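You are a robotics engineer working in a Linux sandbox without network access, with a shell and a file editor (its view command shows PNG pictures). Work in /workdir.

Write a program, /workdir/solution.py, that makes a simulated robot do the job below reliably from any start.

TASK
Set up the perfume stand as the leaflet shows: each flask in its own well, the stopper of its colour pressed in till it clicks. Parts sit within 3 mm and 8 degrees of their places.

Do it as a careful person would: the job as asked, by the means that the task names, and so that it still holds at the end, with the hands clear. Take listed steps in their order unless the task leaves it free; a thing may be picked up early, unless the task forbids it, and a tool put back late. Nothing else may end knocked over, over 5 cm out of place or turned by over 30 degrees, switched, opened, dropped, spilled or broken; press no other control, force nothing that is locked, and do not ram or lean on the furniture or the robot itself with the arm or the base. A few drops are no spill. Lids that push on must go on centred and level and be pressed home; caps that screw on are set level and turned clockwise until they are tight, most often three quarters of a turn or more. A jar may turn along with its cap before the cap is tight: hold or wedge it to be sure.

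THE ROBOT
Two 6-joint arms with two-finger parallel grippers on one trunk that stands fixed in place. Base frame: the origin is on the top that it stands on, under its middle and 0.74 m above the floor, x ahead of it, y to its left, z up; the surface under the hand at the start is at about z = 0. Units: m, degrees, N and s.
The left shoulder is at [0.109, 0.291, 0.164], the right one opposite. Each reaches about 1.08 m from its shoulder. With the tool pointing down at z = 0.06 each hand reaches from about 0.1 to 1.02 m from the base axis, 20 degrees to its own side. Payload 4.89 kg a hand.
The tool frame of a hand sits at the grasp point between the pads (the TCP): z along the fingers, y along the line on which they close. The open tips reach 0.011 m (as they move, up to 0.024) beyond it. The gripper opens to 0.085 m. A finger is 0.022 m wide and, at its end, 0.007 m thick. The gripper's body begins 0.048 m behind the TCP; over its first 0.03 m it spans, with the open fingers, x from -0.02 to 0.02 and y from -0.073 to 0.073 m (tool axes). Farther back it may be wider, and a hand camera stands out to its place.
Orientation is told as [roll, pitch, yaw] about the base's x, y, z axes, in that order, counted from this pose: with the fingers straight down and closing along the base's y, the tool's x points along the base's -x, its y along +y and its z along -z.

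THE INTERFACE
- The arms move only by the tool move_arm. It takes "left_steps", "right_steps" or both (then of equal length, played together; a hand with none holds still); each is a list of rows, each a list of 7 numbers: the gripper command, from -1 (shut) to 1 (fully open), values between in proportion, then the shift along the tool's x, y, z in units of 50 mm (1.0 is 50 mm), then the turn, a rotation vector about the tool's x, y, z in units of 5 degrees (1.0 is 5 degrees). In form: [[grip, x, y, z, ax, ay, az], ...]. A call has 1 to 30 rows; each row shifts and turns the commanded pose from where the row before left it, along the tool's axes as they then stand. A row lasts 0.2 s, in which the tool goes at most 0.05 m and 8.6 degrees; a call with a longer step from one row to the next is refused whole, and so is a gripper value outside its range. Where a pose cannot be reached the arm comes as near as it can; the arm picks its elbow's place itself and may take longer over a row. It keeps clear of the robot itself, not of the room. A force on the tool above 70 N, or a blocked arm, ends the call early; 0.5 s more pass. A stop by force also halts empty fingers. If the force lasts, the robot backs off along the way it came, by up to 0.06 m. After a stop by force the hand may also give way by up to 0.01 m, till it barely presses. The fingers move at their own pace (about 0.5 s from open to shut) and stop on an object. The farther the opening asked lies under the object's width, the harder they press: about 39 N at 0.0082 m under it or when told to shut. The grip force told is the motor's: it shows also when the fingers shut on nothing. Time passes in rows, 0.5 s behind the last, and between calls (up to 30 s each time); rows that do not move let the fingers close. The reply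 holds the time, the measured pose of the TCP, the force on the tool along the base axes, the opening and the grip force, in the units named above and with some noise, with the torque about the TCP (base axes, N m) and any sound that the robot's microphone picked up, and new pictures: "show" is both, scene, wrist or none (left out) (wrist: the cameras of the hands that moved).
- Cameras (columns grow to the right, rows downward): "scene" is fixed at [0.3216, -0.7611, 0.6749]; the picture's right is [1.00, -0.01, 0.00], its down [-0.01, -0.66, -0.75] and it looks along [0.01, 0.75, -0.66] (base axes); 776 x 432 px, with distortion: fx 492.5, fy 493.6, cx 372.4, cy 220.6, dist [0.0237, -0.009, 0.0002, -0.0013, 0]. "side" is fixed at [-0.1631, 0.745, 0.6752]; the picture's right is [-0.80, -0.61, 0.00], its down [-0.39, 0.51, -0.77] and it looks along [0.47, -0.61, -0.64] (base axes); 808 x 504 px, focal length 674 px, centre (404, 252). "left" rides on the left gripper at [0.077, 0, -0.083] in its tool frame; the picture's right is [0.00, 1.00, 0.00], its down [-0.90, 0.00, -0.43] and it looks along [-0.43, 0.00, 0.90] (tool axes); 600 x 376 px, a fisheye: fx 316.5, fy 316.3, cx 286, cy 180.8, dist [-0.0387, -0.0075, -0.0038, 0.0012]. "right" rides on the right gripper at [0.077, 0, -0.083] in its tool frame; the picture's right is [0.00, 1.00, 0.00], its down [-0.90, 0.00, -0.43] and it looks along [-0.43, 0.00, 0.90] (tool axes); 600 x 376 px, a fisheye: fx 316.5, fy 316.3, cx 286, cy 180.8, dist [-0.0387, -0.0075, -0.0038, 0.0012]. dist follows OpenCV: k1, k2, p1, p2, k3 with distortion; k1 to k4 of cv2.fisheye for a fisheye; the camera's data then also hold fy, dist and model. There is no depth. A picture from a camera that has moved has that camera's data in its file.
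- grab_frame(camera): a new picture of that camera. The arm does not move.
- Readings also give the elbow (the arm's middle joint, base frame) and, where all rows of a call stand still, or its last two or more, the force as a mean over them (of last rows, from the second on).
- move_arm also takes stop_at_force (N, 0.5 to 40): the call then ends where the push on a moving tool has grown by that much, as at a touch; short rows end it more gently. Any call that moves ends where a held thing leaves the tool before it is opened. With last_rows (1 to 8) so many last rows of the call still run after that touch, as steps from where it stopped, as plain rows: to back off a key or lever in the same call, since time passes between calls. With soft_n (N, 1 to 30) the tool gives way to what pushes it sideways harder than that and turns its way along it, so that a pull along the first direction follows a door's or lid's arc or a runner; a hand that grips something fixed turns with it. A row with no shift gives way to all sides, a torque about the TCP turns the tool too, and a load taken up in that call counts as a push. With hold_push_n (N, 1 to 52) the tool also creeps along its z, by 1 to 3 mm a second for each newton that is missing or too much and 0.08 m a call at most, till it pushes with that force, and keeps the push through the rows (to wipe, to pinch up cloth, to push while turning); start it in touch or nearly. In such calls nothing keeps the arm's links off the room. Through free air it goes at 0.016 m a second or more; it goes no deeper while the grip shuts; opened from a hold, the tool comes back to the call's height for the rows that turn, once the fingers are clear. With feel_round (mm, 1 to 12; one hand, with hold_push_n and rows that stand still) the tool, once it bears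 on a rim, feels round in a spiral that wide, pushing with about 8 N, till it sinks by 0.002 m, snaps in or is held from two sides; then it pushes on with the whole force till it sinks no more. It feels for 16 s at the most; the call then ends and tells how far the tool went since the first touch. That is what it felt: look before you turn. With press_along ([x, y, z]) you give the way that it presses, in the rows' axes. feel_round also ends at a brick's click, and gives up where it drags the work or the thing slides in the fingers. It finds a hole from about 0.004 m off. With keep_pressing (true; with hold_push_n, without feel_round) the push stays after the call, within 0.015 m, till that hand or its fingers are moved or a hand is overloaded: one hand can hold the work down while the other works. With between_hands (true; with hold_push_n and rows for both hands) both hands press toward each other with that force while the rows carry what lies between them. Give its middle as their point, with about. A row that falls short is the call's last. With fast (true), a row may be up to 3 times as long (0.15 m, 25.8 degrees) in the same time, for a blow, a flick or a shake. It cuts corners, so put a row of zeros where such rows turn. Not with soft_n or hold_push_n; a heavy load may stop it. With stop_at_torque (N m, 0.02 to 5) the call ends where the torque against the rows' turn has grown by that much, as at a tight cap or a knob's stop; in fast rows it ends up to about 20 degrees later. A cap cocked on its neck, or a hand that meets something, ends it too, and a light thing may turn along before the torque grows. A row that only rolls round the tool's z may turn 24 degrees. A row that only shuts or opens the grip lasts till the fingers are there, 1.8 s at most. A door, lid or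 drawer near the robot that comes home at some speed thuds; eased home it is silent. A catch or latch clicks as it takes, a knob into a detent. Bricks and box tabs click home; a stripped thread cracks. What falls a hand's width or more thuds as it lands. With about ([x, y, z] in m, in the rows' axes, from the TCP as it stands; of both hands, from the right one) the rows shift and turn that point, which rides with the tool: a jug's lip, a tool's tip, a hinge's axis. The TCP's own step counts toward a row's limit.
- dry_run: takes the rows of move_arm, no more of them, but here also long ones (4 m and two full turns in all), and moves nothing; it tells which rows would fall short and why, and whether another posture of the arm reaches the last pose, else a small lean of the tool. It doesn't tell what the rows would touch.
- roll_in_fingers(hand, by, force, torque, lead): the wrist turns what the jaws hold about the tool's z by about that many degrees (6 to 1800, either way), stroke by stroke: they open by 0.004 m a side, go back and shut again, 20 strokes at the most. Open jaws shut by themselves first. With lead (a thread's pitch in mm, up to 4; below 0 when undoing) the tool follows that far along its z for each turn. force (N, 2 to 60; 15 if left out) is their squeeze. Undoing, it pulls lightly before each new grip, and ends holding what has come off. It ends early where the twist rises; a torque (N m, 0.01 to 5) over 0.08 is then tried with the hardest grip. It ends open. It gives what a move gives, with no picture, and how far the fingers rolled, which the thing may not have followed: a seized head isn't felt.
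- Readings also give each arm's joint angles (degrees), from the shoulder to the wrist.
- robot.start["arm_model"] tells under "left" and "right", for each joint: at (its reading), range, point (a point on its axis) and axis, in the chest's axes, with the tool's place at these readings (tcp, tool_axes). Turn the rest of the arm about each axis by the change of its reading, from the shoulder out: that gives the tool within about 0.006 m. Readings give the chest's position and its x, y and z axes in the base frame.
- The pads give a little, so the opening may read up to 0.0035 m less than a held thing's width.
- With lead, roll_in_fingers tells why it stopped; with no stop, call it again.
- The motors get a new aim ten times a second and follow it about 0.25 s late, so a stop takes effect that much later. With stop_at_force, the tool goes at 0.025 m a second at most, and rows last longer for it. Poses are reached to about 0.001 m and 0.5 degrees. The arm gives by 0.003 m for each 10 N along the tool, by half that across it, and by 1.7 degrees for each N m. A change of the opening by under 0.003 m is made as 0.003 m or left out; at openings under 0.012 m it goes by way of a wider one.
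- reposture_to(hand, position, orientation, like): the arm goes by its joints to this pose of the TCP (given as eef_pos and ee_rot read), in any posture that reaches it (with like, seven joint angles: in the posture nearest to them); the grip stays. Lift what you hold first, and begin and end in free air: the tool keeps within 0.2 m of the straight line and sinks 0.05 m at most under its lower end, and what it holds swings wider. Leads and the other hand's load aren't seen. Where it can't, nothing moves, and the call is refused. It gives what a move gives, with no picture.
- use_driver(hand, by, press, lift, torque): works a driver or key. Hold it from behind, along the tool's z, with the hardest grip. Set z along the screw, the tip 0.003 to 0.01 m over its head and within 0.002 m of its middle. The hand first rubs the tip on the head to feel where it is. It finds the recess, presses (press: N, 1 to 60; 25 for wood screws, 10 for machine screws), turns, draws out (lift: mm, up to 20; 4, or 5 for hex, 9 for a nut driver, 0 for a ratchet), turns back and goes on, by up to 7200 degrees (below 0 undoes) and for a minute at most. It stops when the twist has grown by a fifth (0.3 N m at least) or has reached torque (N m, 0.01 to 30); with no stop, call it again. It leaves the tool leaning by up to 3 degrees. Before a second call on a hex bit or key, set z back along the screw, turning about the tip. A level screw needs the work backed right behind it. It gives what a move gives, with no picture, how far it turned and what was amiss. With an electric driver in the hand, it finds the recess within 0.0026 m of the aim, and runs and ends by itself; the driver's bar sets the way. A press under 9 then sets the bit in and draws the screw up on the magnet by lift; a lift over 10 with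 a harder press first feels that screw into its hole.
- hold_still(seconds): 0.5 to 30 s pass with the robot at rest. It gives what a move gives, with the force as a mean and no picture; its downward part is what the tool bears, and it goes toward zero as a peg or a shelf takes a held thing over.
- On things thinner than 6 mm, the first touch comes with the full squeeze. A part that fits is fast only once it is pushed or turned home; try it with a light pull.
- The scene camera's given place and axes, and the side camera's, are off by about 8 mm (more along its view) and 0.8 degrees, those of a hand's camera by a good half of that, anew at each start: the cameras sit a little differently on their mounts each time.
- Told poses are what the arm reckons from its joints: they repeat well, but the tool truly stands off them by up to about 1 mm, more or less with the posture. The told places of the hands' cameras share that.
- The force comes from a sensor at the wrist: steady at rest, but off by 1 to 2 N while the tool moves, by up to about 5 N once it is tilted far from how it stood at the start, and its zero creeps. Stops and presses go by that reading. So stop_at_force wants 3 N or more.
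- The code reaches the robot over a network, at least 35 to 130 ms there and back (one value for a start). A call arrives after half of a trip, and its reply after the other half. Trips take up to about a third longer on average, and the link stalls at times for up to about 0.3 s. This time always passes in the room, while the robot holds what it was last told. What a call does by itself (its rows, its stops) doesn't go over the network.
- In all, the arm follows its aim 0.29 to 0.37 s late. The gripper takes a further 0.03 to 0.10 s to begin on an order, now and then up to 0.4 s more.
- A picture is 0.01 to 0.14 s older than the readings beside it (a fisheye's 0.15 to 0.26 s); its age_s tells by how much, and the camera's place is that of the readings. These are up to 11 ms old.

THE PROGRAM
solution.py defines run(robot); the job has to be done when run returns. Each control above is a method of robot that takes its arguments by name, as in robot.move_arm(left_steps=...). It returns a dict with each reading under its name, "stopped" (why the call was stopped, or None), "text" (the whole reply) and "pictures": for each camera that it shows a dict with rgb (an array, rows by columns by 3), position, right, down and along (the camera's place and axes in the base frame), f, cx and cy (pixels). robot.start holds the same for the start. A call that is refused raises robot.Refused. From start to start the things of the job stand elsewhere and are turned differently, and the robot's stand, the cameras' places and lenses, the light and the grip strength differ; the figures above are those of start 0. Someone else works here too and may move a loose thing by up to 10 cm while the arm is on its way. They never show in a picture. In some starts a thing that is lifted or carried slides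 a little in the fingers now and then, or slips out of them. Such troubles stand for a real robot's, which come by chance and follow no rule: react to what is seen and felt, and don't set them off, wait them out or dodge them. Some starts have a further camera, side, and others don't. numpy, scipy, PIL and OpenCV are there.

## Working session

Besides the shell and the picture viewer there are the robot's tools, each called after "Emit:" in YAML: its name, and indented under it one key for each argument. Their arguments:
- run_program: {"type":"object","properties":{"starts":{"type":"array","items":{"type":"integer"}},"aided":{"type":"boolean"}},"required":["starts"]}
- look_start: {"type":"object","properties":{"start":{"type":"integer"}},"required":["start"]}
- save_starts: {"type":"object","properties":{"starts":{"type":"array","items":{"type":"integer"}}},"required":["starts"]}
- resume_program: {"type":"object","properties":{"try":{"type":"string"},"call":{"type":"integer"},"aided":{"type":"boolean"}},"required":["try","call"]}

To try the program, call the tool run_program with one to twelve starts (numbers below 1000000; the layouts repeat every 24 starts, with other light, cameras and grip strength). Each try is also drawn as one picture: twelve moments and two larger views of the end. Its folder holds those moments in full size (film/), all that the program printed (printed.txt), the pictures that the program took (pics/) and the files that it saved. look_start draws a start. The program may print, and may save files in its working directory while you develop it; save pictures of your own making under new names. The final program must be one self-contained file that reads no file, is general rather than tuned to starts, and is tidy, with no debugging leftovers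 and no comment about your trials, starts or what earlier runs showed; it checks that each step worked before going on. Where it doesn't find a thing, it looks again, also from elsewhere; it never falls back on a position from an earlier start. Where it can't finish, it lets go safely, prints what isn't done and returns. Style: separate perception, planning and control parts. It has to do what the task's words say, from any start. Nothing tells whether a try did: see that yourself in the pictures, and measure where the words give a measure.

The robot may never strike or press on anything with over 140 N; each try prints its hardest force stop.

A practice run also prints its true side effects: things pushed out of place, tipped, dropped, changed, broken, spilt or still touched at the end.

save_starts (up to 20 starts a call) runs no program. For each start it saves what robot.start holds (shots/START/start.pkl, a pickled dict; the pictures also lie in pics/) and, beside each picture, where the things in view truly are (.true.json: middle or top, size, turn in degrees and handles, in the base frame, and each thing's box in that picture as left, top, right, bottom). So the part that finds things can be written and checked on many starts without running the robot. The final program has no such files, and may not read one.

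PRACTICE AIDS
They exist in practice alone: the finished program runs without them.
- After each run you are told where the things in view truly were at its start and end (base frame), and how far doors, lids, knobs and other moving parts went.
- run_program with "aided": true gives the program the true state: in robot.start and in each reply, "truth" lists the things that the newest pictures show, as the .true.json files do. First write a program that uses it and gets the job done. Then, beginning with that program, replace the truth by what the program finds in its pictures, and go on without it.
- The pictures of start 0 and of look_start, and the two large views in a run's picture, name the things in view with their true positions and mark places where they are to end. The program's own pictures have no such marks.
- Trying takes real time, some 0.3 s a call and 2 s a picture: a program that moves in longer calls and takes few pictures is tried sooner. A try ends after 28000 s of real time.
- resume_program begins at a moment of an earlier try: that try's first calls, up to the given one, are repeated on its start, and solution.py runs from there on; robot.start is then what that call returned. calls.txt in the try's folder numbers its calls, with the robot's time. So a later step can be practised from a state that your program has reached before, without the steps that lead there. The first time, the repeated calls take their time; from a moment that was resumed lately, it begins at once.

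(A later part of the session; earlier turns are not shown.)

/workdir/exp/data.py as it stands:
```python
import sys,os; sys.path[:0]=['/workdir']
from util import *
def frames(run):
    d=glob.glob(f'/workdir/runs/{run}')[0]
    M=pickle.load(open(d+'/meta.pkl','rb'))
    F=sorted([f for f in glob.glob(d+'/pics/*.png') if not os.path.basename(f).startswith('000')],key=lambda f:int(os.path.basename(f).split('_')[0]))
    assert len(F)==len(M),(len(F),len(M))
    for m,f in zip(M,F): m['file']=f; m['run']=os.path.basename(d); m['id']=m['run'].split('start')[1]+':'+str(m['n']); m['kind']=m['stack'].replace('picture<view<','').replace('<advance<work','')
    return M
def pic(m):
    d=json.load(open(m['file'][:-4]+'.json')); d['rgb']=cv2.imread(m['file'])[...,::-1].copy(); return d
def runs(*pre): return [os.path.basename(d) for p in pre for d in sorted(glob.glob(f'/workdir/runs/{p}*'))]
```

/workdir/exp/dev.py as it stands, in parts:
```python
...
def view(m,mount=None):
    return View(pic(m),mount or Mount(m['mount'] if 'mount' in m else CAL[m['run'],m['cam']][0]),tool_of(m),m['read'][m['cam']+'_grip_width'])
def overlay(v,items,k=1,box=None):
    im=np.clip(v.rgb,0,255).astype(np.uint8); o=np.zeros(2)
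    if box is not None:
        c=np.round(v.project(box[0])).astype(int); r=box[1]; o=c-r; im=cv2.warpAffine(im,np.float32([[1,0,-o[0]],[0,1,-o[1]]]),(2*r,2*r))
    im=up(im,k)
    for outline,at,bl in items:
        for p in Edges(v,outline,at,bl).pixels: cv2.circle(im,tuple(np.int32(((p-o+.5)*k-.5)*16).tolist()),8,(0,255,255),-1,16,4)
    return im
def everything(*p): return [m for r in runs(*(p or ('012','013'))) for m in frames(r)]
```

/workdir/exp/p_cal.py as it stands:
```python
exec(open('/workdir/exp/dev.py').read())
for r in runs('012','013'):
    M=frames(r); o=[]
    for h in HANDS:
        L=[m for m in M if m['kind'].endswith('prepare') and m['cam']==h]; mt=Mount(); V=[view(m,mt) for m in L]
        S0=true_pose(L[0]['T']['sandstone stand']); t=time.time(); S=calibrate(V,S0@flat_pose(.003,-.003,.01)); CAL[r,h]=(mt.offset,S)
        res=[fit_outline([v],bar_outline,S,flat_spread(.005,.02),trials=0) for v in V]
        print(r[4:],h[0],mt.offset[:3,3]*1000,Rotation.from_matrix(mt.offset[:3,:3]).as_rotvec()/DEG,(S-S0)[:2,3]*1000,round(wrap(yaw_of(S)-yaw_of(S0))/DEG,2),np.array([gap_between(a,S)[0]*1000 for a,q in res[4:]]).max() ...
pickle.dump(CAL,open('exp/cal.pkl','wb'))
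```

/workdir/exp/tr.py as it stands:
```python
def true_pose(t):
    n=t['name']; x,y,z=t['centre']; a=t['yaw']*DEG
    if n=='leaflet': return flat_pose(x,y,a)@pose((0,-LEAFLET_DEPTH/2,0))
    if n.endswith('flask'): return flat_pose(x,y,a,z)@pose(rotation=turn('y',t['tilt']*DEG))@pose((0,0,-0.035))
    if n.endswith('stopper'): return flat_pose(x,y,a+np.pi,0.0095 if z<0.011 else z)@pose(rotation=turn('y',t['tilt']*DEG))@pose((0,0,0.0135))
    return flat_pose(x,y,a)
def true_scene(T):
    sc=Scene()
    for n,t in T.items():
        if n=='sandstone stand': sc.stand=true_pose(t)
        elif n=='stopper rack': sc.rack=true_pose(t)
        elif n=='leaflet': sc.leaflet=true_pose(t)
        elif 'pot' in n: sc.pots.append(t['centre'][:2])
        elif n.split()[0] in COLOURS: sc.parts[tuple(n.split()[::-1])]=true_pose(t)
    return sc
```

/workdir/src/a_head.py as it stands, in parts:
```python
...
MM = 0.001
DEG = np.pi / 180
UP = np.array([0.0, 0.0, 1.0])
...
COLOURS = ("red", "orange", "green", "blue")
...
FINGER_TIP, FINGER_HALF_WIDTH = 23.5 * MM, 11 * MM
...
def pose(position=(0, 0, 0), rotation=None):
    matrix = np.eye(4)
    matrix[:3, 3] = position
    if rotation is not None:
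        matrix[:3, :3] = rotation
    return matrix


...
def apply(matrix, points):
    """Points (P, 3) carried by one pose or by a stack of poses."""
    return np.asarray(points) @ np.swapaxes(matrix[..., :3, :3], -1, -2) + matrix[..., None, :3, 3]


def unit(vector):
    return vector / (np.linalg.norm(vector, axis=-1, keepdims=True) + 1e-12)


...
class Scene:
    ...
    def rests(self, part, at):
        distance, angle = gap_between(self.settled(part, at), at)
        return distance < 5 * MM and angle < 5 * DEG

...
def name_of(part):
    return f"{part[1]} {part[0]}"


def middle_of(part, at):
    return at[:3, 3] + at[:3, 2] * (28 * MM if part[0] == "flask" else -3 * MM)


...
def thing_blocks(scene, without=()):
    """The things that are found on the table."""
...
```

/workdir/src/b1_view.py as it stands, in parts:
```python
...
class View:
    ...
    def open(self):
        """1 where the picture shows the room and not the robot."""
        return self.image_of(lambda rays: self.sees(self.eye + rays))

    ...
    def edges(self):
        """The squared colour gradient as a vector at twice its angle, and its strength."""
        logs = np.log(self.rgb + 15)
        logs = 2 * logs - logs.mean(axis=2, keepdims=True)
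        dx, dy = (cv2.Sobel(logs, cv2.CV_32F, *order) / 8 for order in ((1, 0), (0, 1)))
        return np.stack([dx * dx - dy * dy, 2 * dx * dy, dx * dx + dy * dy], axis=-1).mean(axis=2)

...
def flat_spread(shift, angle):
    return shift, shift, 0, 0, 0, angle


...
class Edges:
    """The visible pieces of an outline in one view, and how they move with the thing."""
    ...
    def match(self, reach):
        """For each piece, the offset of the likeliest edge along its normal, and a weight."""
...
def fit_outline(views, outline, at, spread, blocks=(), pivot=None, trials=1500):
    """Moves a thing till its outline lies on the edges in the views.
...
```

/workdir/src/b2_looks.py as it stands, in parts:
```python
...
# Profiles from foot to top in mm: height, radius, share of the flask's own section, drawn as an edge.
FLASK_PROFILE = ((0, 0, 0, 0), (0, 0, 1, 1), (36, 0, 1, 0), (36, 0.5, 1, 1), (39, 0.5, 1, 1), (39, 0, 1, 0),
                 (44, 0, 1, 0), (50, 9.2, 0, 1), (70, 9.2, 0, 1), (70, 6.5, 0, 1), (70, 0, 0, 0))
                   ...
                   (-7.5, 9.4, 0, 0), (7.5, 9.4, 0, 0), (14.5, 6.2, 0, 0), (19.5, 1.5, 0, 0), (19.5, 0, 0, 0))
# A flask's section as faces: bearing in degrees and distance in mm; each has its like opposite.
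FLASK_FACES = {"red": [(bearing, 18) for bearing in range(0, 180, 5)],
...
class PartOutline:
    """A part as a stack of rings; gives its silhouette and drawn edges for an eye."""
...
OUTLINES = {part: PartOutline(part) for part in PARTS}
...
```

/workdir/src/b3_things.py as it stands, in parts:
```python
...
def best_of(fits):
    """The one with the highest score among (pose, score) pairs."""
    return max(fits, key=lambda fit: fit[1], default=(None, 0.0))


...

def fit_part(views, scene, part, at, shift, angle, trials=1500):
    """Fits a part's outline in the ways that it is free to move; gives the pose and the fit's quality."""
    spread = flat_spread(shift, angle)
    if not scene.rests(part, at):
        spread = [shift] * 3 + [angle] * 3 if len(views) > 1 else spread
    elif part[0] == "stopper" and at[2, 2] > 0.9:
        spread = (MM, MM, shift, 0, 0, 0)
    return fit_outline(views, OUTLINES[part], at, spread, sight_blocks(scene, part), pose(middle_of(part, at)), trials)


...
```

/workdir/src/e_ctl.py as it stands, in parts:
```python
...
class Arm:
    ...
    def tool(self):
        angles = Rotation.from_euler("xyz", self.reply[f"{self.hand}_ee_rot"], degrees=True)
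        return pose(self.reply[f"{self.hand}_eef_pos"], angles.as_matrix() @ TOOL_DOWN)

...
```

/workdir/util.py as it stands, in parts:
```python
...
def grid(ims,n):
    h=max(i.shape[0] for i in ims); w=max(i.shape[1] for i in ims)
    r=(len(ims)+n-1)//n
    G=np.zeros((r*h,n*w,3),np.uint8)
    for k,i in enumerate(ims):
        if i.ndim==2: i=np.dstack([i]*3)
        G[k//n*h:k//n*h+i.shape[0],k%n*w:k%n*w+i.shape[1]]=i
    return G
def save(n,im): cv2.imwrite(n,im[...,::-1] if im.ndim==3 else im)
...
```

View /workdir/v/a.png

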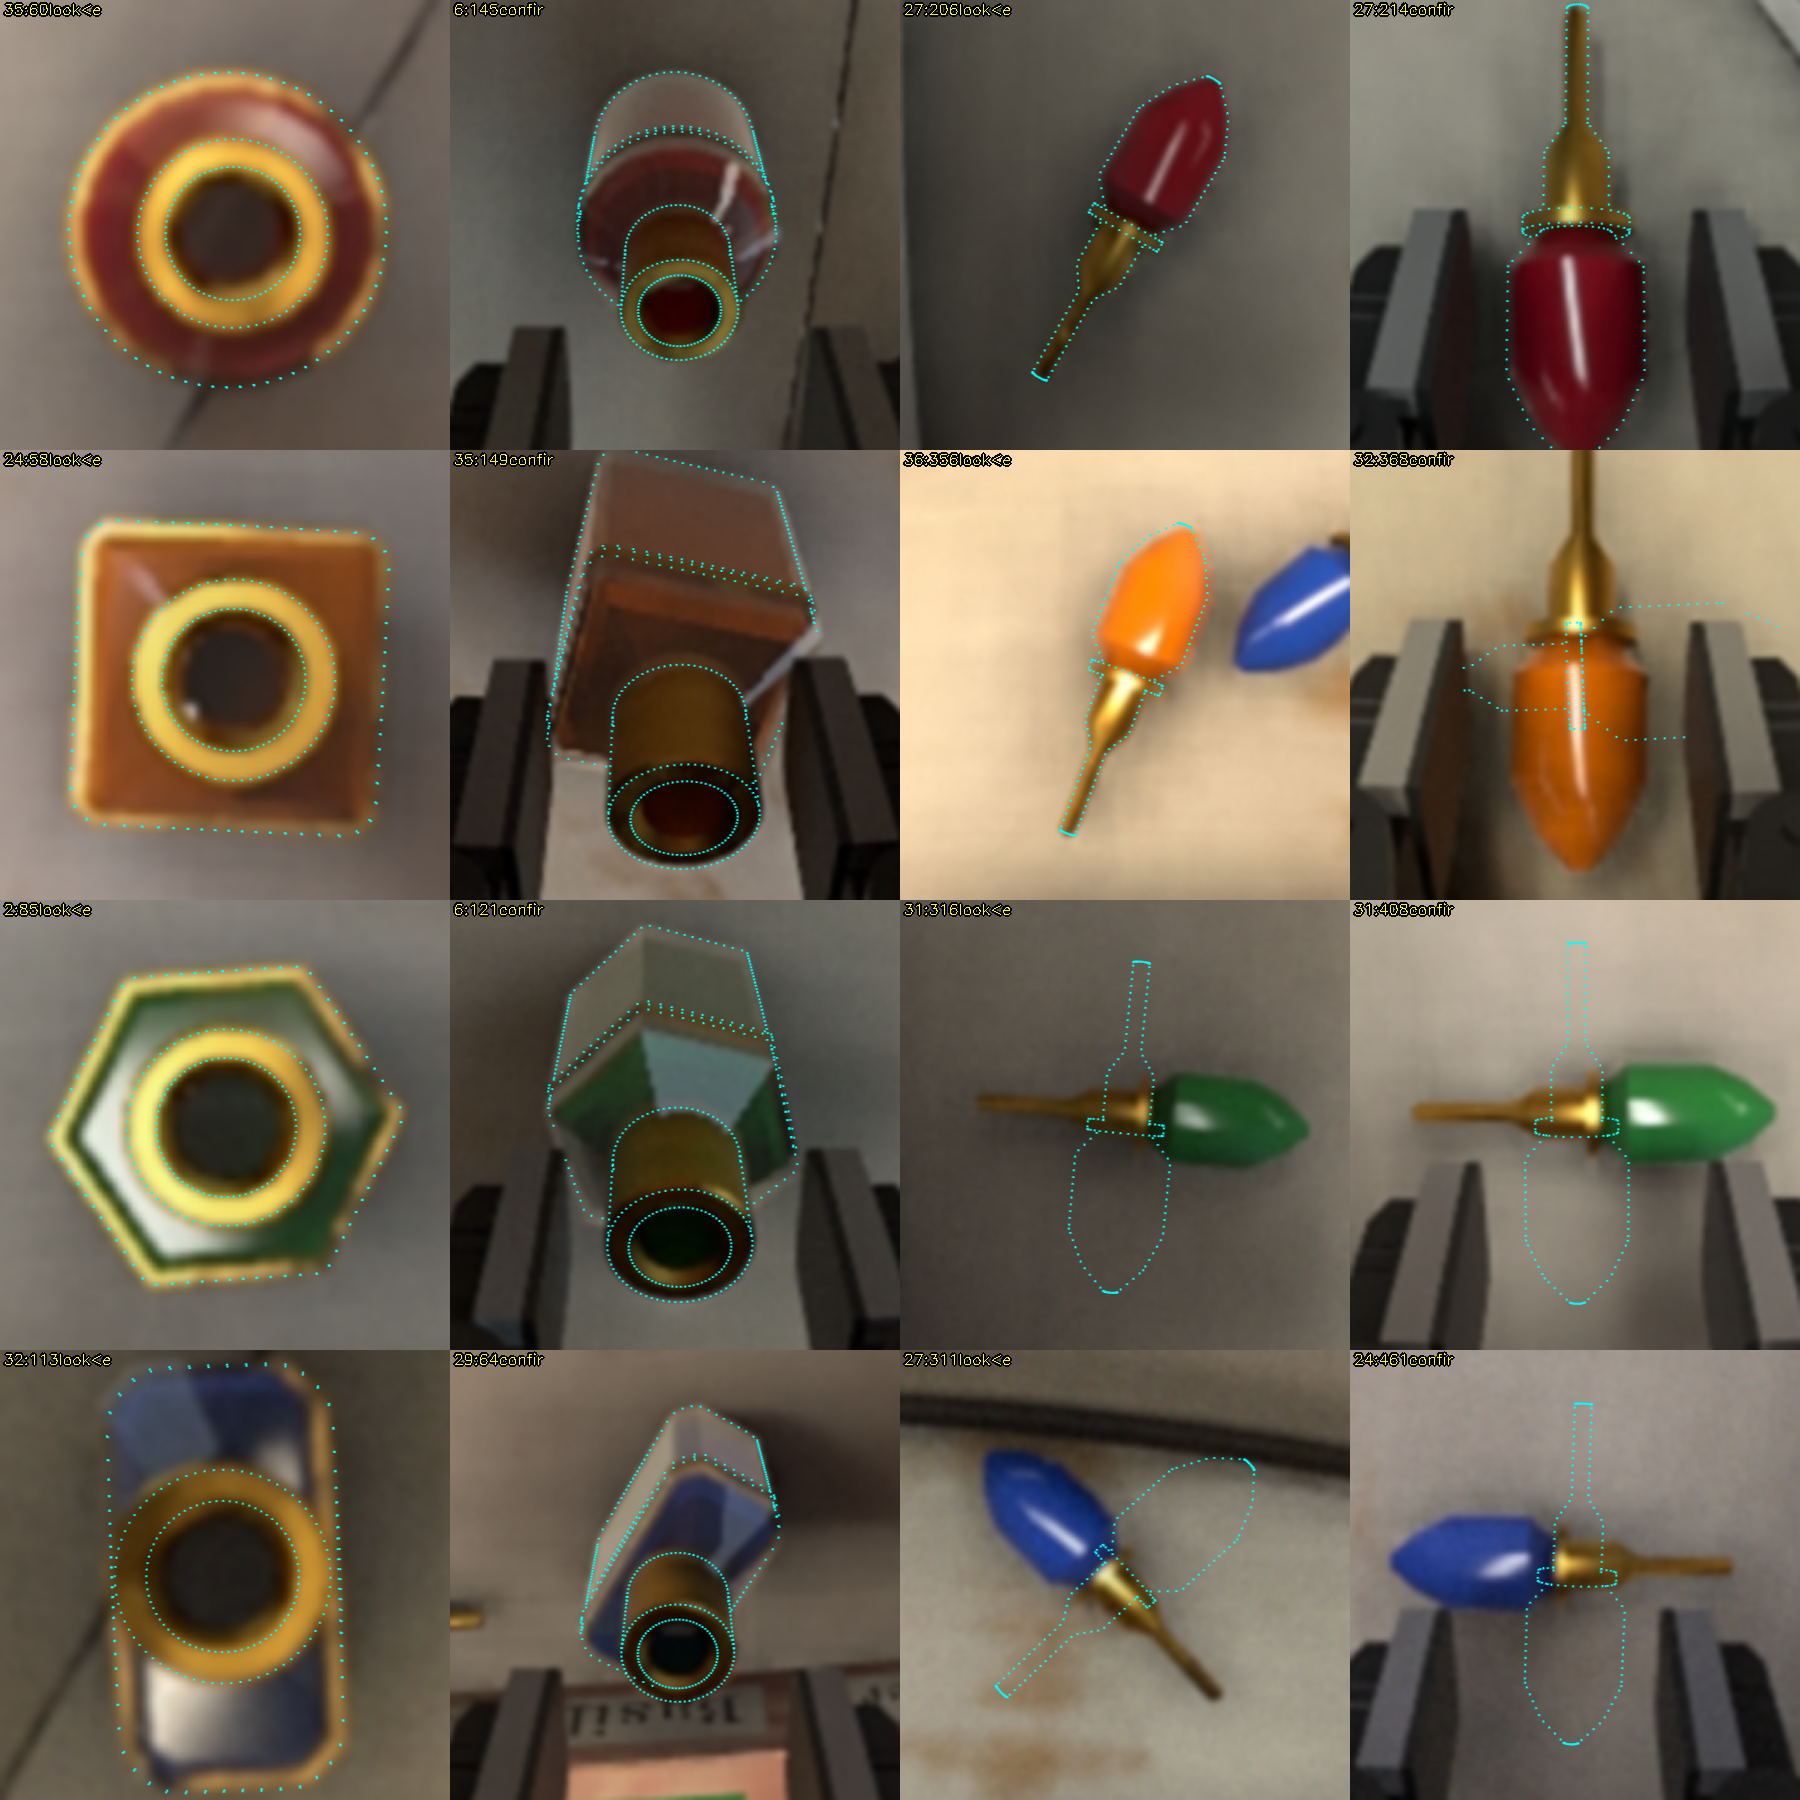

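```bash
cd /workdir; export OMP_NUM_THREADS=1; cat > exp/p_prof.py <<'E'
exec(open('/workdir/exp/dev.py').read())
A=everything(); rng=np.random.default_rng(3); kind=sys.argv[1]
L=[m for m in A if m['kind'] in('confirm<pick','look<examine') and m['part'][0]==kind and m['T'][name_of(m['part'])]['centre'][2]<.04]
D=[]
for i in rng.permutation(len(L)):
    m=L[i]; p=m['part']; sc=true_scene(m['T']); v=view(m); at,q=fit_part([v],sc,p,sc.parts[p],4*MM,6*DEG)
    if q>.33: D.append([v,p,at])
    if len(D)==50: break
if kind=='stopper':
    x=dict(tip=-46.5,rw=1.5,z1=-28.5,z2=-24,rp=4.5,zc=-14.5,rc=7.4,zd=-12.5,r0=5,z3=-7.5,r3=8.9,z4=7.5,r4=8.9,z5=14.5,r5=5.6,z6=19.3,r6=1.5)
    prof=lambda tip,rw,z1,z2,rp,zc,rc,zd,r0,z3,r3,z4,r4,z5,r5,z6,r6:((tip,0,0,0),(tip,rw,0,0),(z1,rw,0,0),(z2,rp,0,0),(zc,rp,0,0),(zc,rc,0,0),(zd,rc,0,1),(zd,r0,0,1),(z3,r3,0,0),(z4,r4,0,0),(z5,r5,0,0),(z6,r6,0,0),(z6,0,0,0))
else:
    x=dict(r0=0,b0=36,b1=39,rb=.4,z2=44,z3=50,rn=9.2,z4=70,rm=6.5)
    prof=lambda r0,b0,b1,rb,z2,z3,rn,z4,rm:((0,0,0,0),(0,r0,1,1),(b0,r0,1,0),(b0,rb,1,1),(b1,rb,1,1),(b1,r0,1,0),(z2,r0,1,0),(z3,rn,0,1),(z4,rn,0,1),(z4,rm,0,1),(z4,0,0,0))
def ev(x,refit=False):
    globals()[kind.upper()+'_PROFILE']=prof(**x); O={c:PartOutline((kind,c)) for c in COLOURS}; Q=[]
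    for d in D:
        v,p,at=d
        if refit: d[2]=at=fit_outline([v],O[p[1]],at,(.003,.003,.0002,0,0,.05),(),pose(at[:3,3]),0)[0]
        e=Edges(v,O[p[1]],at,()); o,w=e.match(.7); Q.append(w@e.lengths/e.lengths.sum())
    return np.mean(Q)
for rnd,st in enumerate((.3,.3,.2,.2,.1,.1,.1)):
    best=ev(x,True)
    for k in x:
        s=st*(1 if k[0]=='r' else 2)
        for sg in (1,-1):
            while True:
                y=dict(x); y[k]+=sg*s
                try: q=ev(y)
                except Exception: break
                if q>best+1e-4: best,x=q,y
                else: break
    print(round(best,3),{k:round(v,1) for k,v in x.items()},flush=True)
E
python exp/p_prof.py stopper | tail -3 & python exp/p_prof.py flask | tail -3; wait
```

```text
0.631 {'r0': 0.3, 'b0': 36.6, 'b1': 40.4, 'rb': 0.4, 'z2': 42.8, 'z3': 52.4, 'rn': 9.2, 'z4': 70, 'rm': 6.3}
0.632 {'r0': 0.3, 'b0': 36.6, 'b1': 40.4, 'rb': 0.4, 'z2': 42.8, 'z3': 52.4, 'rn': 9.2, 'z4': 70, 'rm': 6.3}
0.633 {'r0': 0.3, 'b0': 36.6, 'b1': 40.4, 'rb': 0.4, 'z2': 42.8, 'z3': 52.4, 'rn': 9.2, 'z4': 70, 'rm': 6.3}
0.669 {'tip': -46.3, 'rw': 1.5, 'z1': -29.1, 'z2': -23.6, 'rp': 4.2, 'zc': -14.7, 'rc': 7.4, 'zd': -12.5, 'r0': 4.7, 'z3': -6.9, 'r3': 8.8, 'z4': 7.5, 'r4': 8.6, 'z5': 13.9, 'r5': 5.4, 'z6': 19.3, 'r6': 1.0}
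0.672 {'tip': -46.3, 'rw': 1.5, 'z1': -29.1, 'z2': -23.6, 'rp': 4.2, 'zc': -14.7, 'rc': 7.4, 'zd': -12.5, 'r0': 4.7, 'z3': -6.9, 'r3': 8.8, 'z4': 7.5, 'r4': 8.6, 'z5': 13.9, 'r5': 5.4, 'z6': 19.1, 'r6': 1.1}
0.673 {'tip': -46.3, 'rw': 1.5, 'z1': -29.1, 'z2': -23.6, 'rp': 4.2, 'zc': -14.7, 'rc': 7.4, 'zd': -12.5, 'r0': 4.7, 'z3': -6.9, 'r3': 8.8, 'z4': 7.5, 'r4': 8.6, 'z5': 13.9, 'r5': 5.4, 'z6': 19.1, 'r6': 1.1}
```

```bash
cd /workdir; export OMP_NUM_THREADS=1; python - <<'E'
s=open('src/b2_looks.py').read()
a=s.index('FLASK_PROFILE ='); b=s.index("# A flask's section")
s=s[:a]+'''FLASK_PROFILE = ((0, 0, 0, 0), (0, 0.3, 1, 1), (36.6, 0.3, 1, 1), (40.4, 0.3, 1, 1), (42.8, 0.3, 1, 0),
                 (52.4, 9.2, 0, 1), (70, 9.2, 0, 1), (70, 6.3, 0, 1), (70, 0, 0, 0))
STOPPER_PROFILE = ((-46.3, 0, 0, 0), (-46.3, 1.5, 0, 0), (-29.1, 1.5, 0, 0), (-23.6, 4.2, 0, 0),
                   (-14.7, 4.2, 0, 0), (-14.7, 7.4, 0, 0), (-12.5, 7.4, 0, 1), (-12.5, 4.7, 0, 1),
                   (-6.9, 8.8, 0, 0), (7.5, 8.6, 0, 0), (13.9, 5.4, 0, 0), (19.2, 1.1, 0, 0), (19.2, 0, 0, 0))
'''+s[b:]
open('src/b2_looks.py','w').write(s)
s=open('src/b3_things.py').read()
a=s.index('def fit_part')
s=s[:a]+'''def fit_part(views, scene, part, at, shift, angle):
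    """Fits a part's outline in the ways that it is free to move; gives the pose and the fit's quality."""
    spread, near = flat_spread(shift, angle), [part]
    if not scene.rests(part, at) and len(views) > 1:
        spread = [shift] * 3 + [angle] * 3
    elif part[0] == "stopper" and at[2, 2] > 0.9:
        spread, near = (1.5 * MM, 1.5 * MM, shift, 0, 0, 0), [part, ("flask", part[1])]
    return fit_outline(views, OUTLINES[part], at, spread, thing_blocks(scene, near), pose(middle_of(part, at)))


def track_held(view, part, in_hand):
    """How a part now sits in the fingers, or None. It may have slid and turned between the pads."""
    at, closing = view.tool @ in_hand, view.tool[:3, 1]
    across = unit(np.cross(closing, at[:3, 2]) + 1e-3 * view.tool[:3, 0])
    pivot = pose(apply(view.tool, [UP * (FINGER_TIP - 7 * MM)])[0],
                 np.stack([across, closing, np.cross(across, closing)], axis=1))
    spread = np.array([4 * MM, MM, 7 * MM, 1.5 * DEG, 7 * DEG, 7 * DEG * (part[0] == "flask")])
    still = fit_outline([view], OUTLINES[part], at, spread / 3, (), pivot, 300)
    slid, gain = fit_outline([view], OUTLINES[part], at, spread, (), pivot, 5000)
    at, quality = best_of([still, (slid, 0.93 * gain)])
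    track_held.debug = still[1], gain
    return np.linalg.inv(view.tool) @ at if quality > 0.2 else None


'''
open('src/b3_things.py','w').write(s)
E
cat > exp/p_held.py <<'E'
exec(open('/workdir/exp/dev.py').read())
A=everything(); ih=None; R={'flask':[],'stopper':[]}; ims=[]
for pm,m in zip(A,A[1:]):
    p=m['part']
    if m['kind']=='pick':
        sc=true_scene(pm['T']); v=view(pm); at,q=fit_part([v],sc,p,sc.parts[p],4*MM,6*DEG); ih=np.linalg.inv(v.tool)@at if q>.33 else None
    if ih is not None and (m['kind']=='pick' or 'hover' in m['kind']):
        v=view(m); n=track_held(v,p,ih); t=m['T'][name_of(p)]; c=[(0,0,.035 if p[0]=='flask' else -.0135)]
        if n is None: print(m['id'],p,'None',track_held.debug); ims.append(lab(overlay(v,[(OUTLINES[p],v.tool@ih,())],2,(apply(v.tool@ih,c)[0],110)),m['id'])); continue
        e=lambda ih:np.r_[v.tool[:3,:3].T@(apply(v.tool@ih,c)[0]-t['centre'])*1000,np.degrees(np.arccos(min(1,(v.tool@ih)[2,2])))-t['tilt']]
        ch=Rotation.from_matrix(n[:3,:3]@ih[:3,:3].T).as_rotvec()/DEG
        R[p[0]].append(np.r_[e(ih),e(n),ch,track_held.debug])
        if np.abs(e(n)[:3]).max()>2 or abs(e(n)[3])>2.5 or np.abs(e(ih)[:3]).max()>2.5:
            print(m['id'],p,m['kind'][:5],e(ih),e(n),ch,np.array(track_held.debug))
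            if np.abs(e(n)[:3]).max()>2 or abs(e(n)[3])>2.5: ims.append(lab(overlay(v,[(OUTLINES[p],v.tool@n,())],2,(apply(v.tool@n,c)[0],110)),m['id']))
        ih=n
for k,r in R.items(): r=np.array(r); print(k,len(r),'\n',np.median(r,0),'\n',r.std(0),r[:,-2:].max(1).min())
save('v/a.png',grid(ims[:12],4))
E
python exp/p_held.py
```

```text
2:126 ('flask', 'blue') pick [-0.74  1.15 -0.2   0.  ] [-1.35  0.41  2.11  0.37] [ 0.05  0.36 -0.4 ] [0.51 0.4 ]
2:155 ('flask', 'orange') hover [-0.04  0.26 -4.22  0.56] [-0.17  0.1   0.6   0.49] [0.06 0.33 1.85] [0.6 0.6]
2:229 ('stopper', 'orange') hover [0.07 0.1  0.11 0.18] [ 1.25  0.17 -2.05  1.78] [-0.12 -1.8   0.12] [0.57 0.59]
2:274 ('stopper', 'green') hover [ 0.69  0.16 -0.25  0.16] [ 1.78  0.01 -2.53  1.64] [ 0.12 -1.72 -0.11] [0.52 0.54]
6:182 ('stopper', 'blue') hover [ 0.68 -0.27 -0.42 -0.05] [ 1.57  0.48 -2.01  0.88] [-0.15 -0.94  0.15] [0.54 0.55]
6:224 ('stopper', 'red') hover [ 0.88  0.37 -0.54  0.2 ] [ 4.4   0.46 -6.19  1.27] [ 0.12  1.39 -0.19] [0.37 0.41]
6:328 ('stopper', 'orange') hover [ 0.48 -0.05 -1.61  0.56] [ 2.23 -0.11 -4.28  0.44] [-0.17 -0.09  0.3 ] [0.45 0.47]
24:96 ('flask', 'blue') pick [-0.9  -2.85 -0.32 -1.  ] [-3.17 -1.79  1.3  -0.57] [-0.24  0.36  0.87] [0.26 0.29]
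24:99 ('flask', 'blue') hover [-3.08 -1.12  1.33  0.93] [-2.29 -0.19  2.76  1.81] [-0.39  0.8  -1.93] [0.41 0.4 ]
24:102 ('flask', 'blue') hover [-2.13 -0.08  3.27  1.81] [-0.93  0.43  0.83  0.47] [ 0.52 -1.31  0.86] [0.6  0.61]
24:157 ('flask', 'red') pick [-0.93  1.81  0.19 -1.  ] [-3.42  0.3   1.21  1.58] [-1.67 -2.02  7.1 ] [0.24 0.43]
24:160 ('flask', 'red') hover [-4.22  0.84  1.31  1.63] [-1.35  0.36  0.5  -0.09] [ 0.87  2.4  -0.14] [0.66 0.66]
24:328 ('stopper', 'orange') hover [ 0.05  0.68 -1.33  1.5 ] [ 0.52  0.51 -2.28  0.97] [ 0.    0.58 -0.01] [0.41 0.39]
25:123 ('flask', 'blue') pick [ 0.35  2.07 -0.22 -1.  ] [-2.58  0.72  2.36  0.31] [-1.3   0.19 -0.24] [0.31 0.45]
25:126 ('flask', 'blue') hover [-3.23  0.94  2.95 -0.29] [-0.69  0.14  0.52  0.38] [ 0.89  1.26 -0.41] [0.5  0.62]
27:123 ('flask', 'green') pick [-0.6   4.23  0.19 -1.  ] [-1.89  1.56  1.84  1.12] [2.06 0.5  0.63] [0.2  0.36]
27:179 ('stopper', 'green') hover [ 1.41 -0.12 -1.52  0.3 ] [ 1.84 -0.05 -2.29  1.64] [-0.05 -1.56  0.05] [0.63 0.62]
27:222 ('stopper', 'red') hover [ 0.75  0.4  -0.16  1.29] [ 1.36  0.46 -1.77  2.81] [-0.2  -1.52  0.19] [0.5  0.54]
27:264 ('stopper', 'orange') pick [-1.2  -0.11 -0.3  -0.  ] [ 1.82 -0.13 -3.62 -2.53] [-0.    2.53 -0.09] [0.36 0.39]
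28:153 ('flask', 'red') pick [ 0.21  1.7   0.01 -1.  ] [-0.18  0.09 -1.69  3.55] [-0.44 -4.52 -2.5 ] [0.24 0.36]
29:153 ('flask', 'red') hover [-0.1  -1.38 -2.76  0.34] [-0.14 -1.15 -0.35  0.26] [-0.11  0.3  -0.04] [0.6 0.6]
29:222 ('stopper', 'green') hover [ 0.36  0.15 -1.59  1.  ] [ 1.21  0.33 -3.22  0.78] [-0.05 -1.63  0.12] [0.5 0.5]
29:322 ('stopper', 'orange') pick [-1.41 -1.74  0.19 -0.  ] [-10.62  -1.01  -3.12  -1.47] [-0.   -1.47 -0.66] [0.28 0.38]
31:228 ('stopper', 'red') hover [-0.59 -0.01 -1.38  0.14] [ 1.04  0.55 -2.46  0.77] [-0.28  0.5   0.48] [0.52 0.53]
31:341 ('stopper', 'blue') pick [-0.14 -3.1   0.08 -0.  ] [ 1.45 -0.66 -2.84  1.93] [-0.    1.93 -0.3 ] [0.16 0.59]
32:190 ('stopper', 'blue') pick [-0.56 -2.51  0.21 -0.  ] [-0.79 -1.22  0.49 -1.88] [ 0.   -1.88  0.2 ] [0.48 0.5 ]
32:254 ('stopper', 'red') hover [-0.2   0.06 -1.57  0.55] [ 0.7   0.34 -2.64  0.43] [-0.15 -0.3   0.36] [0.5 0.5]
32:354 ('stopper', 'orange') pick [ 0.39 -0.73  0.73 -0.  ] [ 1.78  0.12 -3.52 -0.41] [ 0.22  0.41 -0.49] [0.48 0.55]
33:168 ('flask', 'blue') hover [-0.72  0.27 -7.55  0.32] [-0.47  0.58 -0.09  0.37] [-0.22  0.63  3.12] [0.34 0.53]
33:198 ('stopper', 'orange') hover [ 0.03  0.24 -1.35  0.48] [ 1.   -0.45 -2.29  0.93] [ 0.01 -0.49 -0.01] [0.6 0.6]
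33:240 ('stopper', 'red') pick [-0.54  0.92 -0.35  0.  ] [ 1.05  0.26 -2.15  1.78] [-0.1   1.78  0.24] [0.63 0.65]
33:243 ('stopper', 'red') hover [ 0.74  0.16 -1.97  1.88] [ 1.02  0.1  -3.2   0.68] [ 0.09 -1.2  -0.22] [0.46 0.46]
33:287 ('stopper', 'green') hover [ 0.16  0.69 -1.88  1.13] [ 1.    0.75 -3.2   0.69] [ 0.08 -0.42 -0.19] [0.52 0.52]
33:327 ('stopper', 'blue') pick [ 0.11 -0.57 -0.49 -0.  ] [ 1.26  0.58 -2.35  1.24] [-0.07  1.24  0.24] [0.64 0.65]
34:72 ('flask', 'blue') pick [-1.42 -1.12  0.2   0.  ] [-2.02 -0.32 -0.09  2.7 ] [-0.66 -2.62 -1.87] [0.39 0.39]
34:124 ('flask', 'orange') pick [-0.99 -1.16  0.49  0.  ] [-0.79  0.11 -2.1   4.41] [-0.37 -4.39 -0.39] [0.37 0.47]
34:194 ('stopper', 'green') pick [ 0.14  0.62 -0.07 -0.  ] [ 2.01  0.22 -1.73 -1.35] [ 0.01  1.35 -0.02] [0.54 0.56]
34:260 ('stopper', 'red') hover [ 0.9  -0.19 -4.49 -0.93] [ 2.37 -0.33 -4.01 -1.88] [ 0.05 -1.12 -0.08] [0.44 0.44]
34:300 ('stopper', 'orange') pick [-0.65 -0.44  0.5  -0.  ] [ 1.18 -0.2  -2.03  0.6 ] [-0.    0.6  -0.16] [0.55 0.57]
35:126 ('flask', 'blue') pick [-0.33  2.88 -0.11 -1.  ] [-0.07  1.25 -0.06 -0.11] [-0.57 -0.68  0.5 ] [0.41 0.59]
35:154 ('flask', 'orange') pick [ 0.2   3.16 -0.7   0.  ] [-0.89  1.91 -0.08  4.84] [ 0.38 -4.82 -0.69] [0.3 0.4]
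35:217 ('stopper', 'green') hover [ 1.07  0.29 -2.34  1.16] [ 1.91  0.21 -3.27  0.86] [ 0.03 -0.36 -0.04] [0.66 0.66]
35:263 ('stopper', 'blue') hover [ 0.75 -0.21 -0.67  1.28] [ 1.22 -0.32 -2.06  1.13] [ 0.27 -1.12 -0.46] [0.43 0.45]
35:306 ('stopper', 'orange') hover [-0.52  0.31 -0.29  1.15] [ 2.37  0.49 -4.44  2.47] [ 0.25 -3.53 -0.43] [0.33 0.38]
37:177 ('stopper', 'red') hover [ 0.88  0.2  -1.28  0.79] [ 1.03  0.11 -2.15  2.25] [ 0.39 -1.66 -0.39] [0.51 0.51]
37:261 ('stopper', 'green') None (np.float64(0.12819711661590905), np.float64(0.16411948323213393))
37:264 ('stopper', 'green') None (np.float64(0.18604229497752436), np.float64(0.1825047224772629))
37:306 ('stopper', 'blue') pick [ 0.66 -0.37  0.1  -1.  ] [ 2.29 -0.13 -1.92 -1.04] [ 0.04 -1.3  -0.  ] [0.52 0.48]
flask 127 
 [-0.55  0.09  0.16  0.14 -0.61  0.05  0.26  0.33  0.01 -0.    0.05  0.57  0.57] 
 [0.71 0.91 1.07 0.76 0.66 0.49 0.68 0.72 0.45 1.15 0.88 0.09 0.08] 0.28970782394051076
stopper 65 
 [ 0.03  0.01 -0.3  -0.    0.82 -0.02 -1.65  0.43  0.   -0.34 -0.01  0.55  0.57] 
 [0.66 0.82 0.82 0.5  1.69 0.45 1.18 1.15 0.17 1.14 0.25 0.09 0.07] 0.3795975678253102
```

```bash
cd /workdir; export OMP_NUM_THREADS=1; python - <<'E'
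s=open('src/b1_view.py').read()
s=s.replace('''        logs = np.log(self.rgb + 15)
        logs = 2 * logs - logs.mean(axis=2, keepdims=True)
        dx, dy = (cv2.Sobel(logs, cv2.CV_32F, *order) / 8 for order in ((1, 0), (0, 1)))
''','''        level = 8 * (cv2.GaussianBlur(self.rgb, (0, 0), 4) + 15)
        slopes = [cv2.Sobel(self.rgb, cv2.CV_32F, *order) / level for order in ((1, 0), (0, 1))]
        dx, dy = (2 * slope - slope.mean(axis=2, keepdims=True) for slope in slopes)
''')
open('src/b1_view.py','w').write(s)
E
python exp/p_cal.py | cut -c1-90 | head -8; sed -i 's/(b0,r0,1,0),(b0,rb,1,1),(b1,rb,1,1),(b1,r0,1,0)/(b0,r0,1,1),(b1,r0,1,1)/' exp/p_prof.py; python exp/p_prof.py stopper | tail -1 & python exp/p_prof.py flask | tail -1; wait
```

```text
start2 l [ 1.02 -1.34  1.98] [-0.05  0.7   0.08] [ 0.09 -0.13] 0.17 0.2 1.3
start2 r [-1.57 -2.67 -9.76] [-0.38  0.2   0.  ] [ 0.01 -0.47] 0.11 0.22 1.2
start6 l [ 1.7   1.34 -1.16] [0.2  0.37 0.44] [ 0.64 -0.03] -0.33 0.24 1.2
start6 r [-4.19 -0.07 -4.25] [-0.07  0.32 -0.05] [ 0.59 -0.71] -0.39 0.65 1.3
start24 l [-1.21 -1.94  4.57] [-0.35  0.67  0.12] [ 0.14 -0.29] 0.35 0.15 1.2
start24 r [  3.15  -0.32 -10.7 ] [-0.42 -0.01  0.14] [-0.1  -0.02] 0.35 0.11 1.2
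start25 l [ 1.71  4.74 -0.67] [-0.54  0.15  0.09] [0.09 0.25] -0.07 0.35 1.3
start25 r [ 0.71 -2.48  0.4 ] [ 0.02  0.08 -0.16] [-0.34  0.22] -0.04 0.41 1.2
0.641 {'r0': 0, 'b0': 36, 'b1': 40.0, 'rb': 0.4, 'z2': 45.0, 'z3': 52.4, 'rn': 9.2, 'z4': 70, 'rm': 6.4}
0.69 {'tip': -46.3, 'rw': 1.6, 'z1': -28.9, 'z2': -23.4, 'rp': 4.4, 'zc': -14.5, 'rc': 7.5, 'zd': -12.5, 'r0': 4.7, 'z3': -6.9, 'r3': 8.9, 'z4': 7.5, 'r4': 8.7, 'z5': 13.9, 'r5': 5.6, 'z6': 19.3, 'r6': 1.3}
```

```bash
cd /workdir; export OMP_NUM_THREADS=1; python - <<'E'
s=open('src/b2_looks.py').read()
a=s.index('FLASK_PROFILE ='); b=s.index("# A flask's section")
s=s[:a]+'''FLASK_PROFILE = ((0, 0, 0, 0), (0, 0, 1, 1), (36, 0, 1, 1), (40, 0, 1, 1), (45, 0, 1, 0),
                 (52.4, 9.2, 0, 1), (70, 9.2, 0, 1), (70, 6.4, 0, 1), (70, 0, 0, 0))
STOPPER_PROFILE = ((-46.5, 0, 0, 0), (-46.5, 1.6, 0, 0), (-28.9, 1.6, 0, 0), (-23.5, 4.5, 0, 0),
                   (-14.5, 4.5, 0, 0), (-14.5, 7.5, 0, 0), (-12.5, 7.5, 0, 1), (-12.5, 4.7, 0, 1),
                   (-6.9, 9.0, 0, 0), (7.5, 8.9, 0, 0), (13.9, 5.7, 0, 0), (19.5, 1.3, 0, 0), (19.5, 0, 0, 0))
'''+s[b:]
open('src/b2_looks.py','w').write(s)
s=open('src/b3_things.py').read()
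a=s.index('    still = '); b=s.index('    track_held.debug')
s=s[:a]+'''    still = fit_outline([view], OUTLINES[part], at, spread * (0, 1, 0.1, 1, 0, 0.3), (), pivot, 200)
    slid, gain = fit_outline([view], OUTLINES[part], at, spread, (), pivot, 5000)
    at, quality = best_of([still, (slid, 0.88 * gain)])
'''+s[b:]
open('src/b3_things.py','w').write(s)
s=open('exp/p_held.py').read()
s=s.replace("if q>.33 else None\n","if q>.33 else None\n        if ih is not None and abs(ih[1,2])<.5: ih[1,3]=0\n")
open('exp/p_held.py','w').write(s)
E
python exp/p_held.py
```

```text
2:155 ('flask', 'orange') hover [ 0.4   0.17 -4.31  0.42] [-0.01  0.    0.83  0.52] [ 0.14 -0.19  1.85] [0.27 0.59]
6:224 ('stopper', 'red') hover [0.7  0.27 0.42 0.21] [ 3.41  0.39 -4.12  1.04] [-0.01  1.02  0.02] [0.44 0.5 ]
24:328 ('stopper', 'orange') hover [-0.12  0.52 -0.38  0.54] [ 2.01  0.91 -3.91  1.63] [-0.25  2.01  0.55] [0.41 0.49]
24:369 ('stopper', 'green') pick [-0.25 -0.39  0.1  -0.  ] [ 2.89 -0.37 -2.97 -2.34] [-0.    2.34  0.15] [0.38 0.53]
33:168 ('flask', 'blue') hover [-0.76  0.37 -7.08  0.23] [ 0.11  0.71 -0.9   0.2 ] [-0.18  0.1   2.76] [0.24 0.51]
34:260 ('stopper', 'red') hover [ 0.68 -0.22 -3.47 -1.42] [ 1.71 -0.27 -2.85 -1.53] [ 0.09  0.   -0.14] [0.51 0.51]
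35:306 ('stopper', 'orange') hover [-0.54  0.39  0.66  0.47] [ 1.63  0.66 -2.7   1.4 ] [ 0.13 -1.7  -0.23] [0.38 0.47]
36:131 ('flask', 'orange') pick [ 0.14 -0.05 -2.5   0.  ] [ 0.14  0.13 -0.36  0.07] [0.08 0.   0.45] [0.5 0.5]
flask 127 
 [-0.31  0.05  0.03  0.03 -0.3   0.05  0.05  0.16  0.01 -0.   -0.02  0.57  0.59] 
 [0.53 0.41 0.91 0.38 0.52 0.41 0.51 0.3  0.3  0.12 0.49 0.07 0.06] 0.42252378053145434
stopper 68 
 [-0.05  0.01  0.   -0.    0.07 -0.03 -0.05  0.   -0.    0.    0.01  0.57  0.59] 
 [0.53 0.36 0.58 0.31 0.82 0.44 0.96 0.51 0.17 0.44 0.33 0.08 0.07] 0.35869720213646455
```

View /workdir/v/a.png

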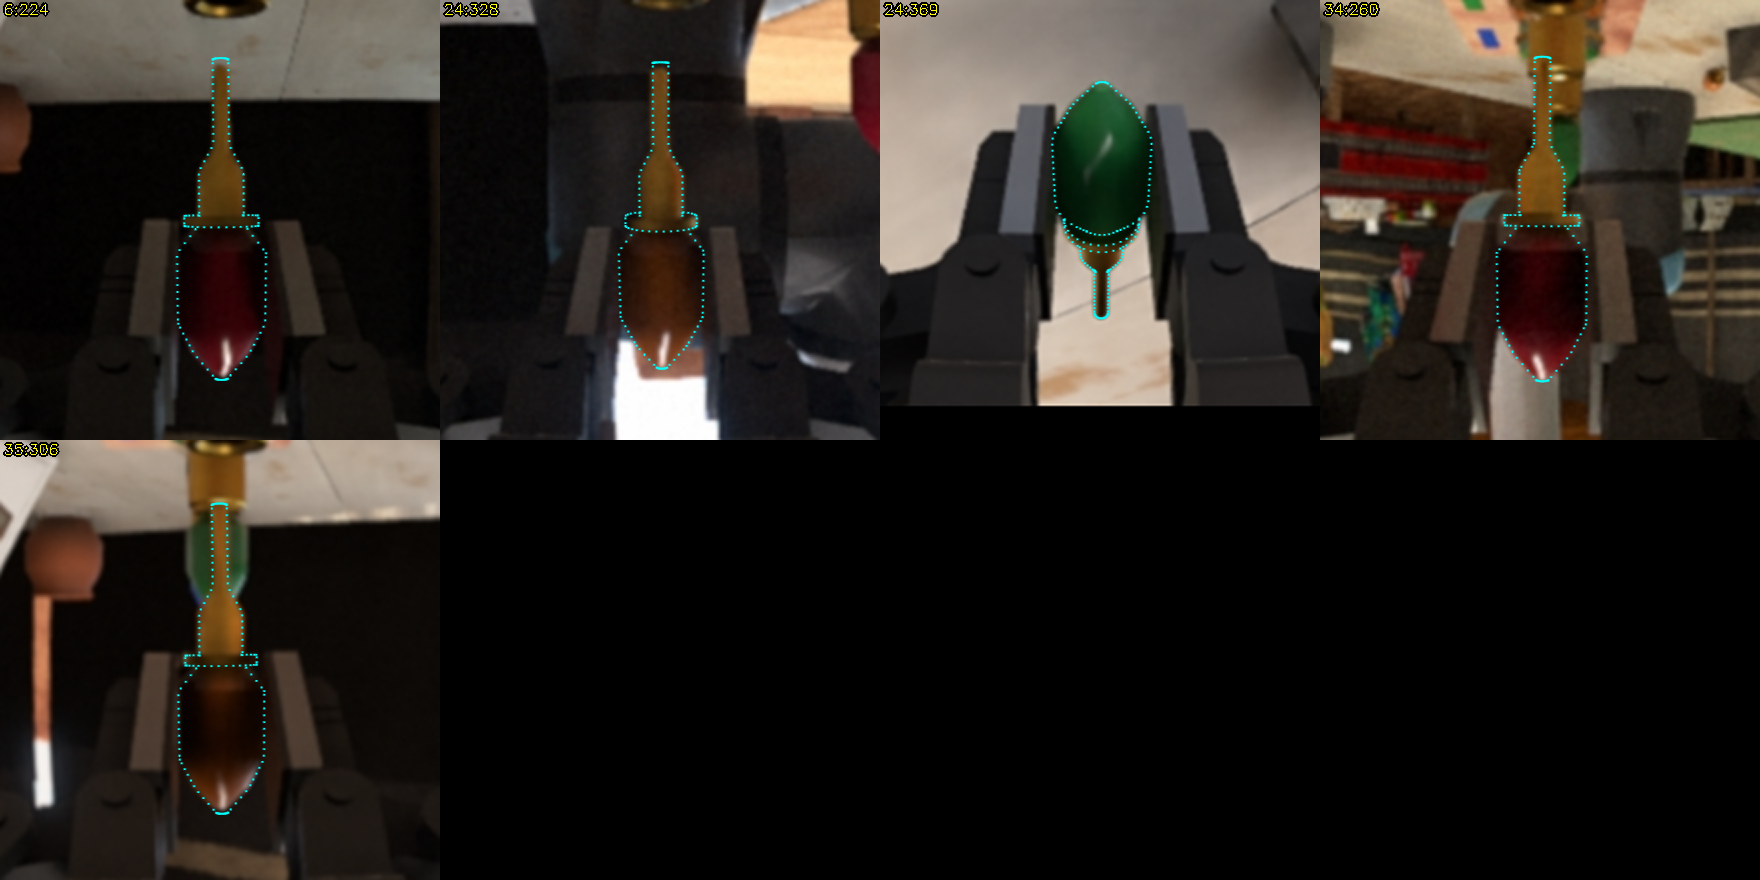

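```bash
cd /workdir; export OMP_NUM_THREADS=1; python - <<'E'
s=open('src/b3_things.py').read()
s=s.replace("    still = fit_outline([view], OUTLINES[part], at, spread * (0, 1, 0.1, 1, 0, 0.3), (), pivot, 200)","    pads = [(frame, half, 2.5 * MM) for frame, half, _ in view.fingers]\n    still = fit_outline([view], OUTLINES[part], at, spread * (0, 1, 0.1, 1, 0, 0.3), pads, pivot, 200)").replace("spread, (), pivot, 5000","spread, pads, pivot, 5000")
open('src/b3_things.py','w').write(s)
E
python exp/p_held.py
```

```text
2:155 ('flask', 'orange') hover [ 0.4   0.15 -4.37  0.29] [-0.17 -0.01  1.12  0.49] [ 0.26 -0.08  1.83] [0.32 0.65]
6:224 ('stopper', 'red') hover [0.69 0.25 0.41 0.13] [ 3.23  0.54 -3.64  1.95] [ 0.25  1.86 -0.41] [0.44 0.54]
6:328 ('stopper', 'orange') hover [-0.26 -0.04  0.1   0.1 ] [ 2.65  0.16 -4.51  0.94] [ 0.    0.84 -0.01] [0.49 0.56]
24:328 ('stopper', 'orange') hover [-0.1   0.52 -0.37  0.55] [ 2.23  1.05 -4.5   0.33] [-0.03  0.52  0.06] [0.44 0.51]
24:369 ('stopper', 'green') pick [-0.25 -0.39  0.1  -0.  ] [ 3.09 -0.48 -3.18 -2.46] [-0.    2.46  0.15] [0.36 0.53]
27:264 ('stopper', 'orange') pick [-1.13  0.15 -0.3  -0.  ] [ 0.31 -0.22 -2.71  0.67] [-0.   -0.67 -0.25] [0.39 0.49]
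29:322 ('stopper', 'orange') None (0.0, 0.0)
33:168 ('flask', 'blue') hover [-0.76  0.35 -7.1   0.27] [-0.05  0.7  -0.57  0.35] [-0.13  0.23  3.03] [0.24 0.52]
34:260 ('stopper', 'red') hover [ 0.67 -0.25 -3.48 -1.34] [ 1.71 -0.24 -2.85 -1.58] [ 0.21  0.   -0.35] [0.49 0.48]
35:263 ('stopper', 'blue') hover [ 0.48 -0.17  0.4   0.5 ] [ 2.83 -0.13 -3.31  2.53] [-0.2   2.33  0.34] [0.39 0.47]
36:131 ('flask', 'orange') pick [ 0.14 -0.05 -2.5   0.  ] [ 0.14  0.19 -0.39  0.05] [ 0.05 -0.    0.37] [0.53 0.53]
flask 127 
 [-0.31  0.05  0.02  0.   -0.3   0.03  0.08  0.12  0.02 -0.   -0.03  0.58  0.6 ] 
 [0.52 0.4  0.92 0.36 0.51 0.41 0.51 0.28 0.3  0.09 0.48 0.08 0.07] 0.40857313490061864
stopper 67 
 [-0.04  0.01 -0.01 -0.    0.1  -0.02 -0.05  0.    0.   -0.   -0.04  0.58  0.6 ] 
 [0.53 0.36 0.58 0.31 0.91 0.43 1.18 0.62 0.2  0.48 0.36 0.08 0.07] 0.4631481998604541
```

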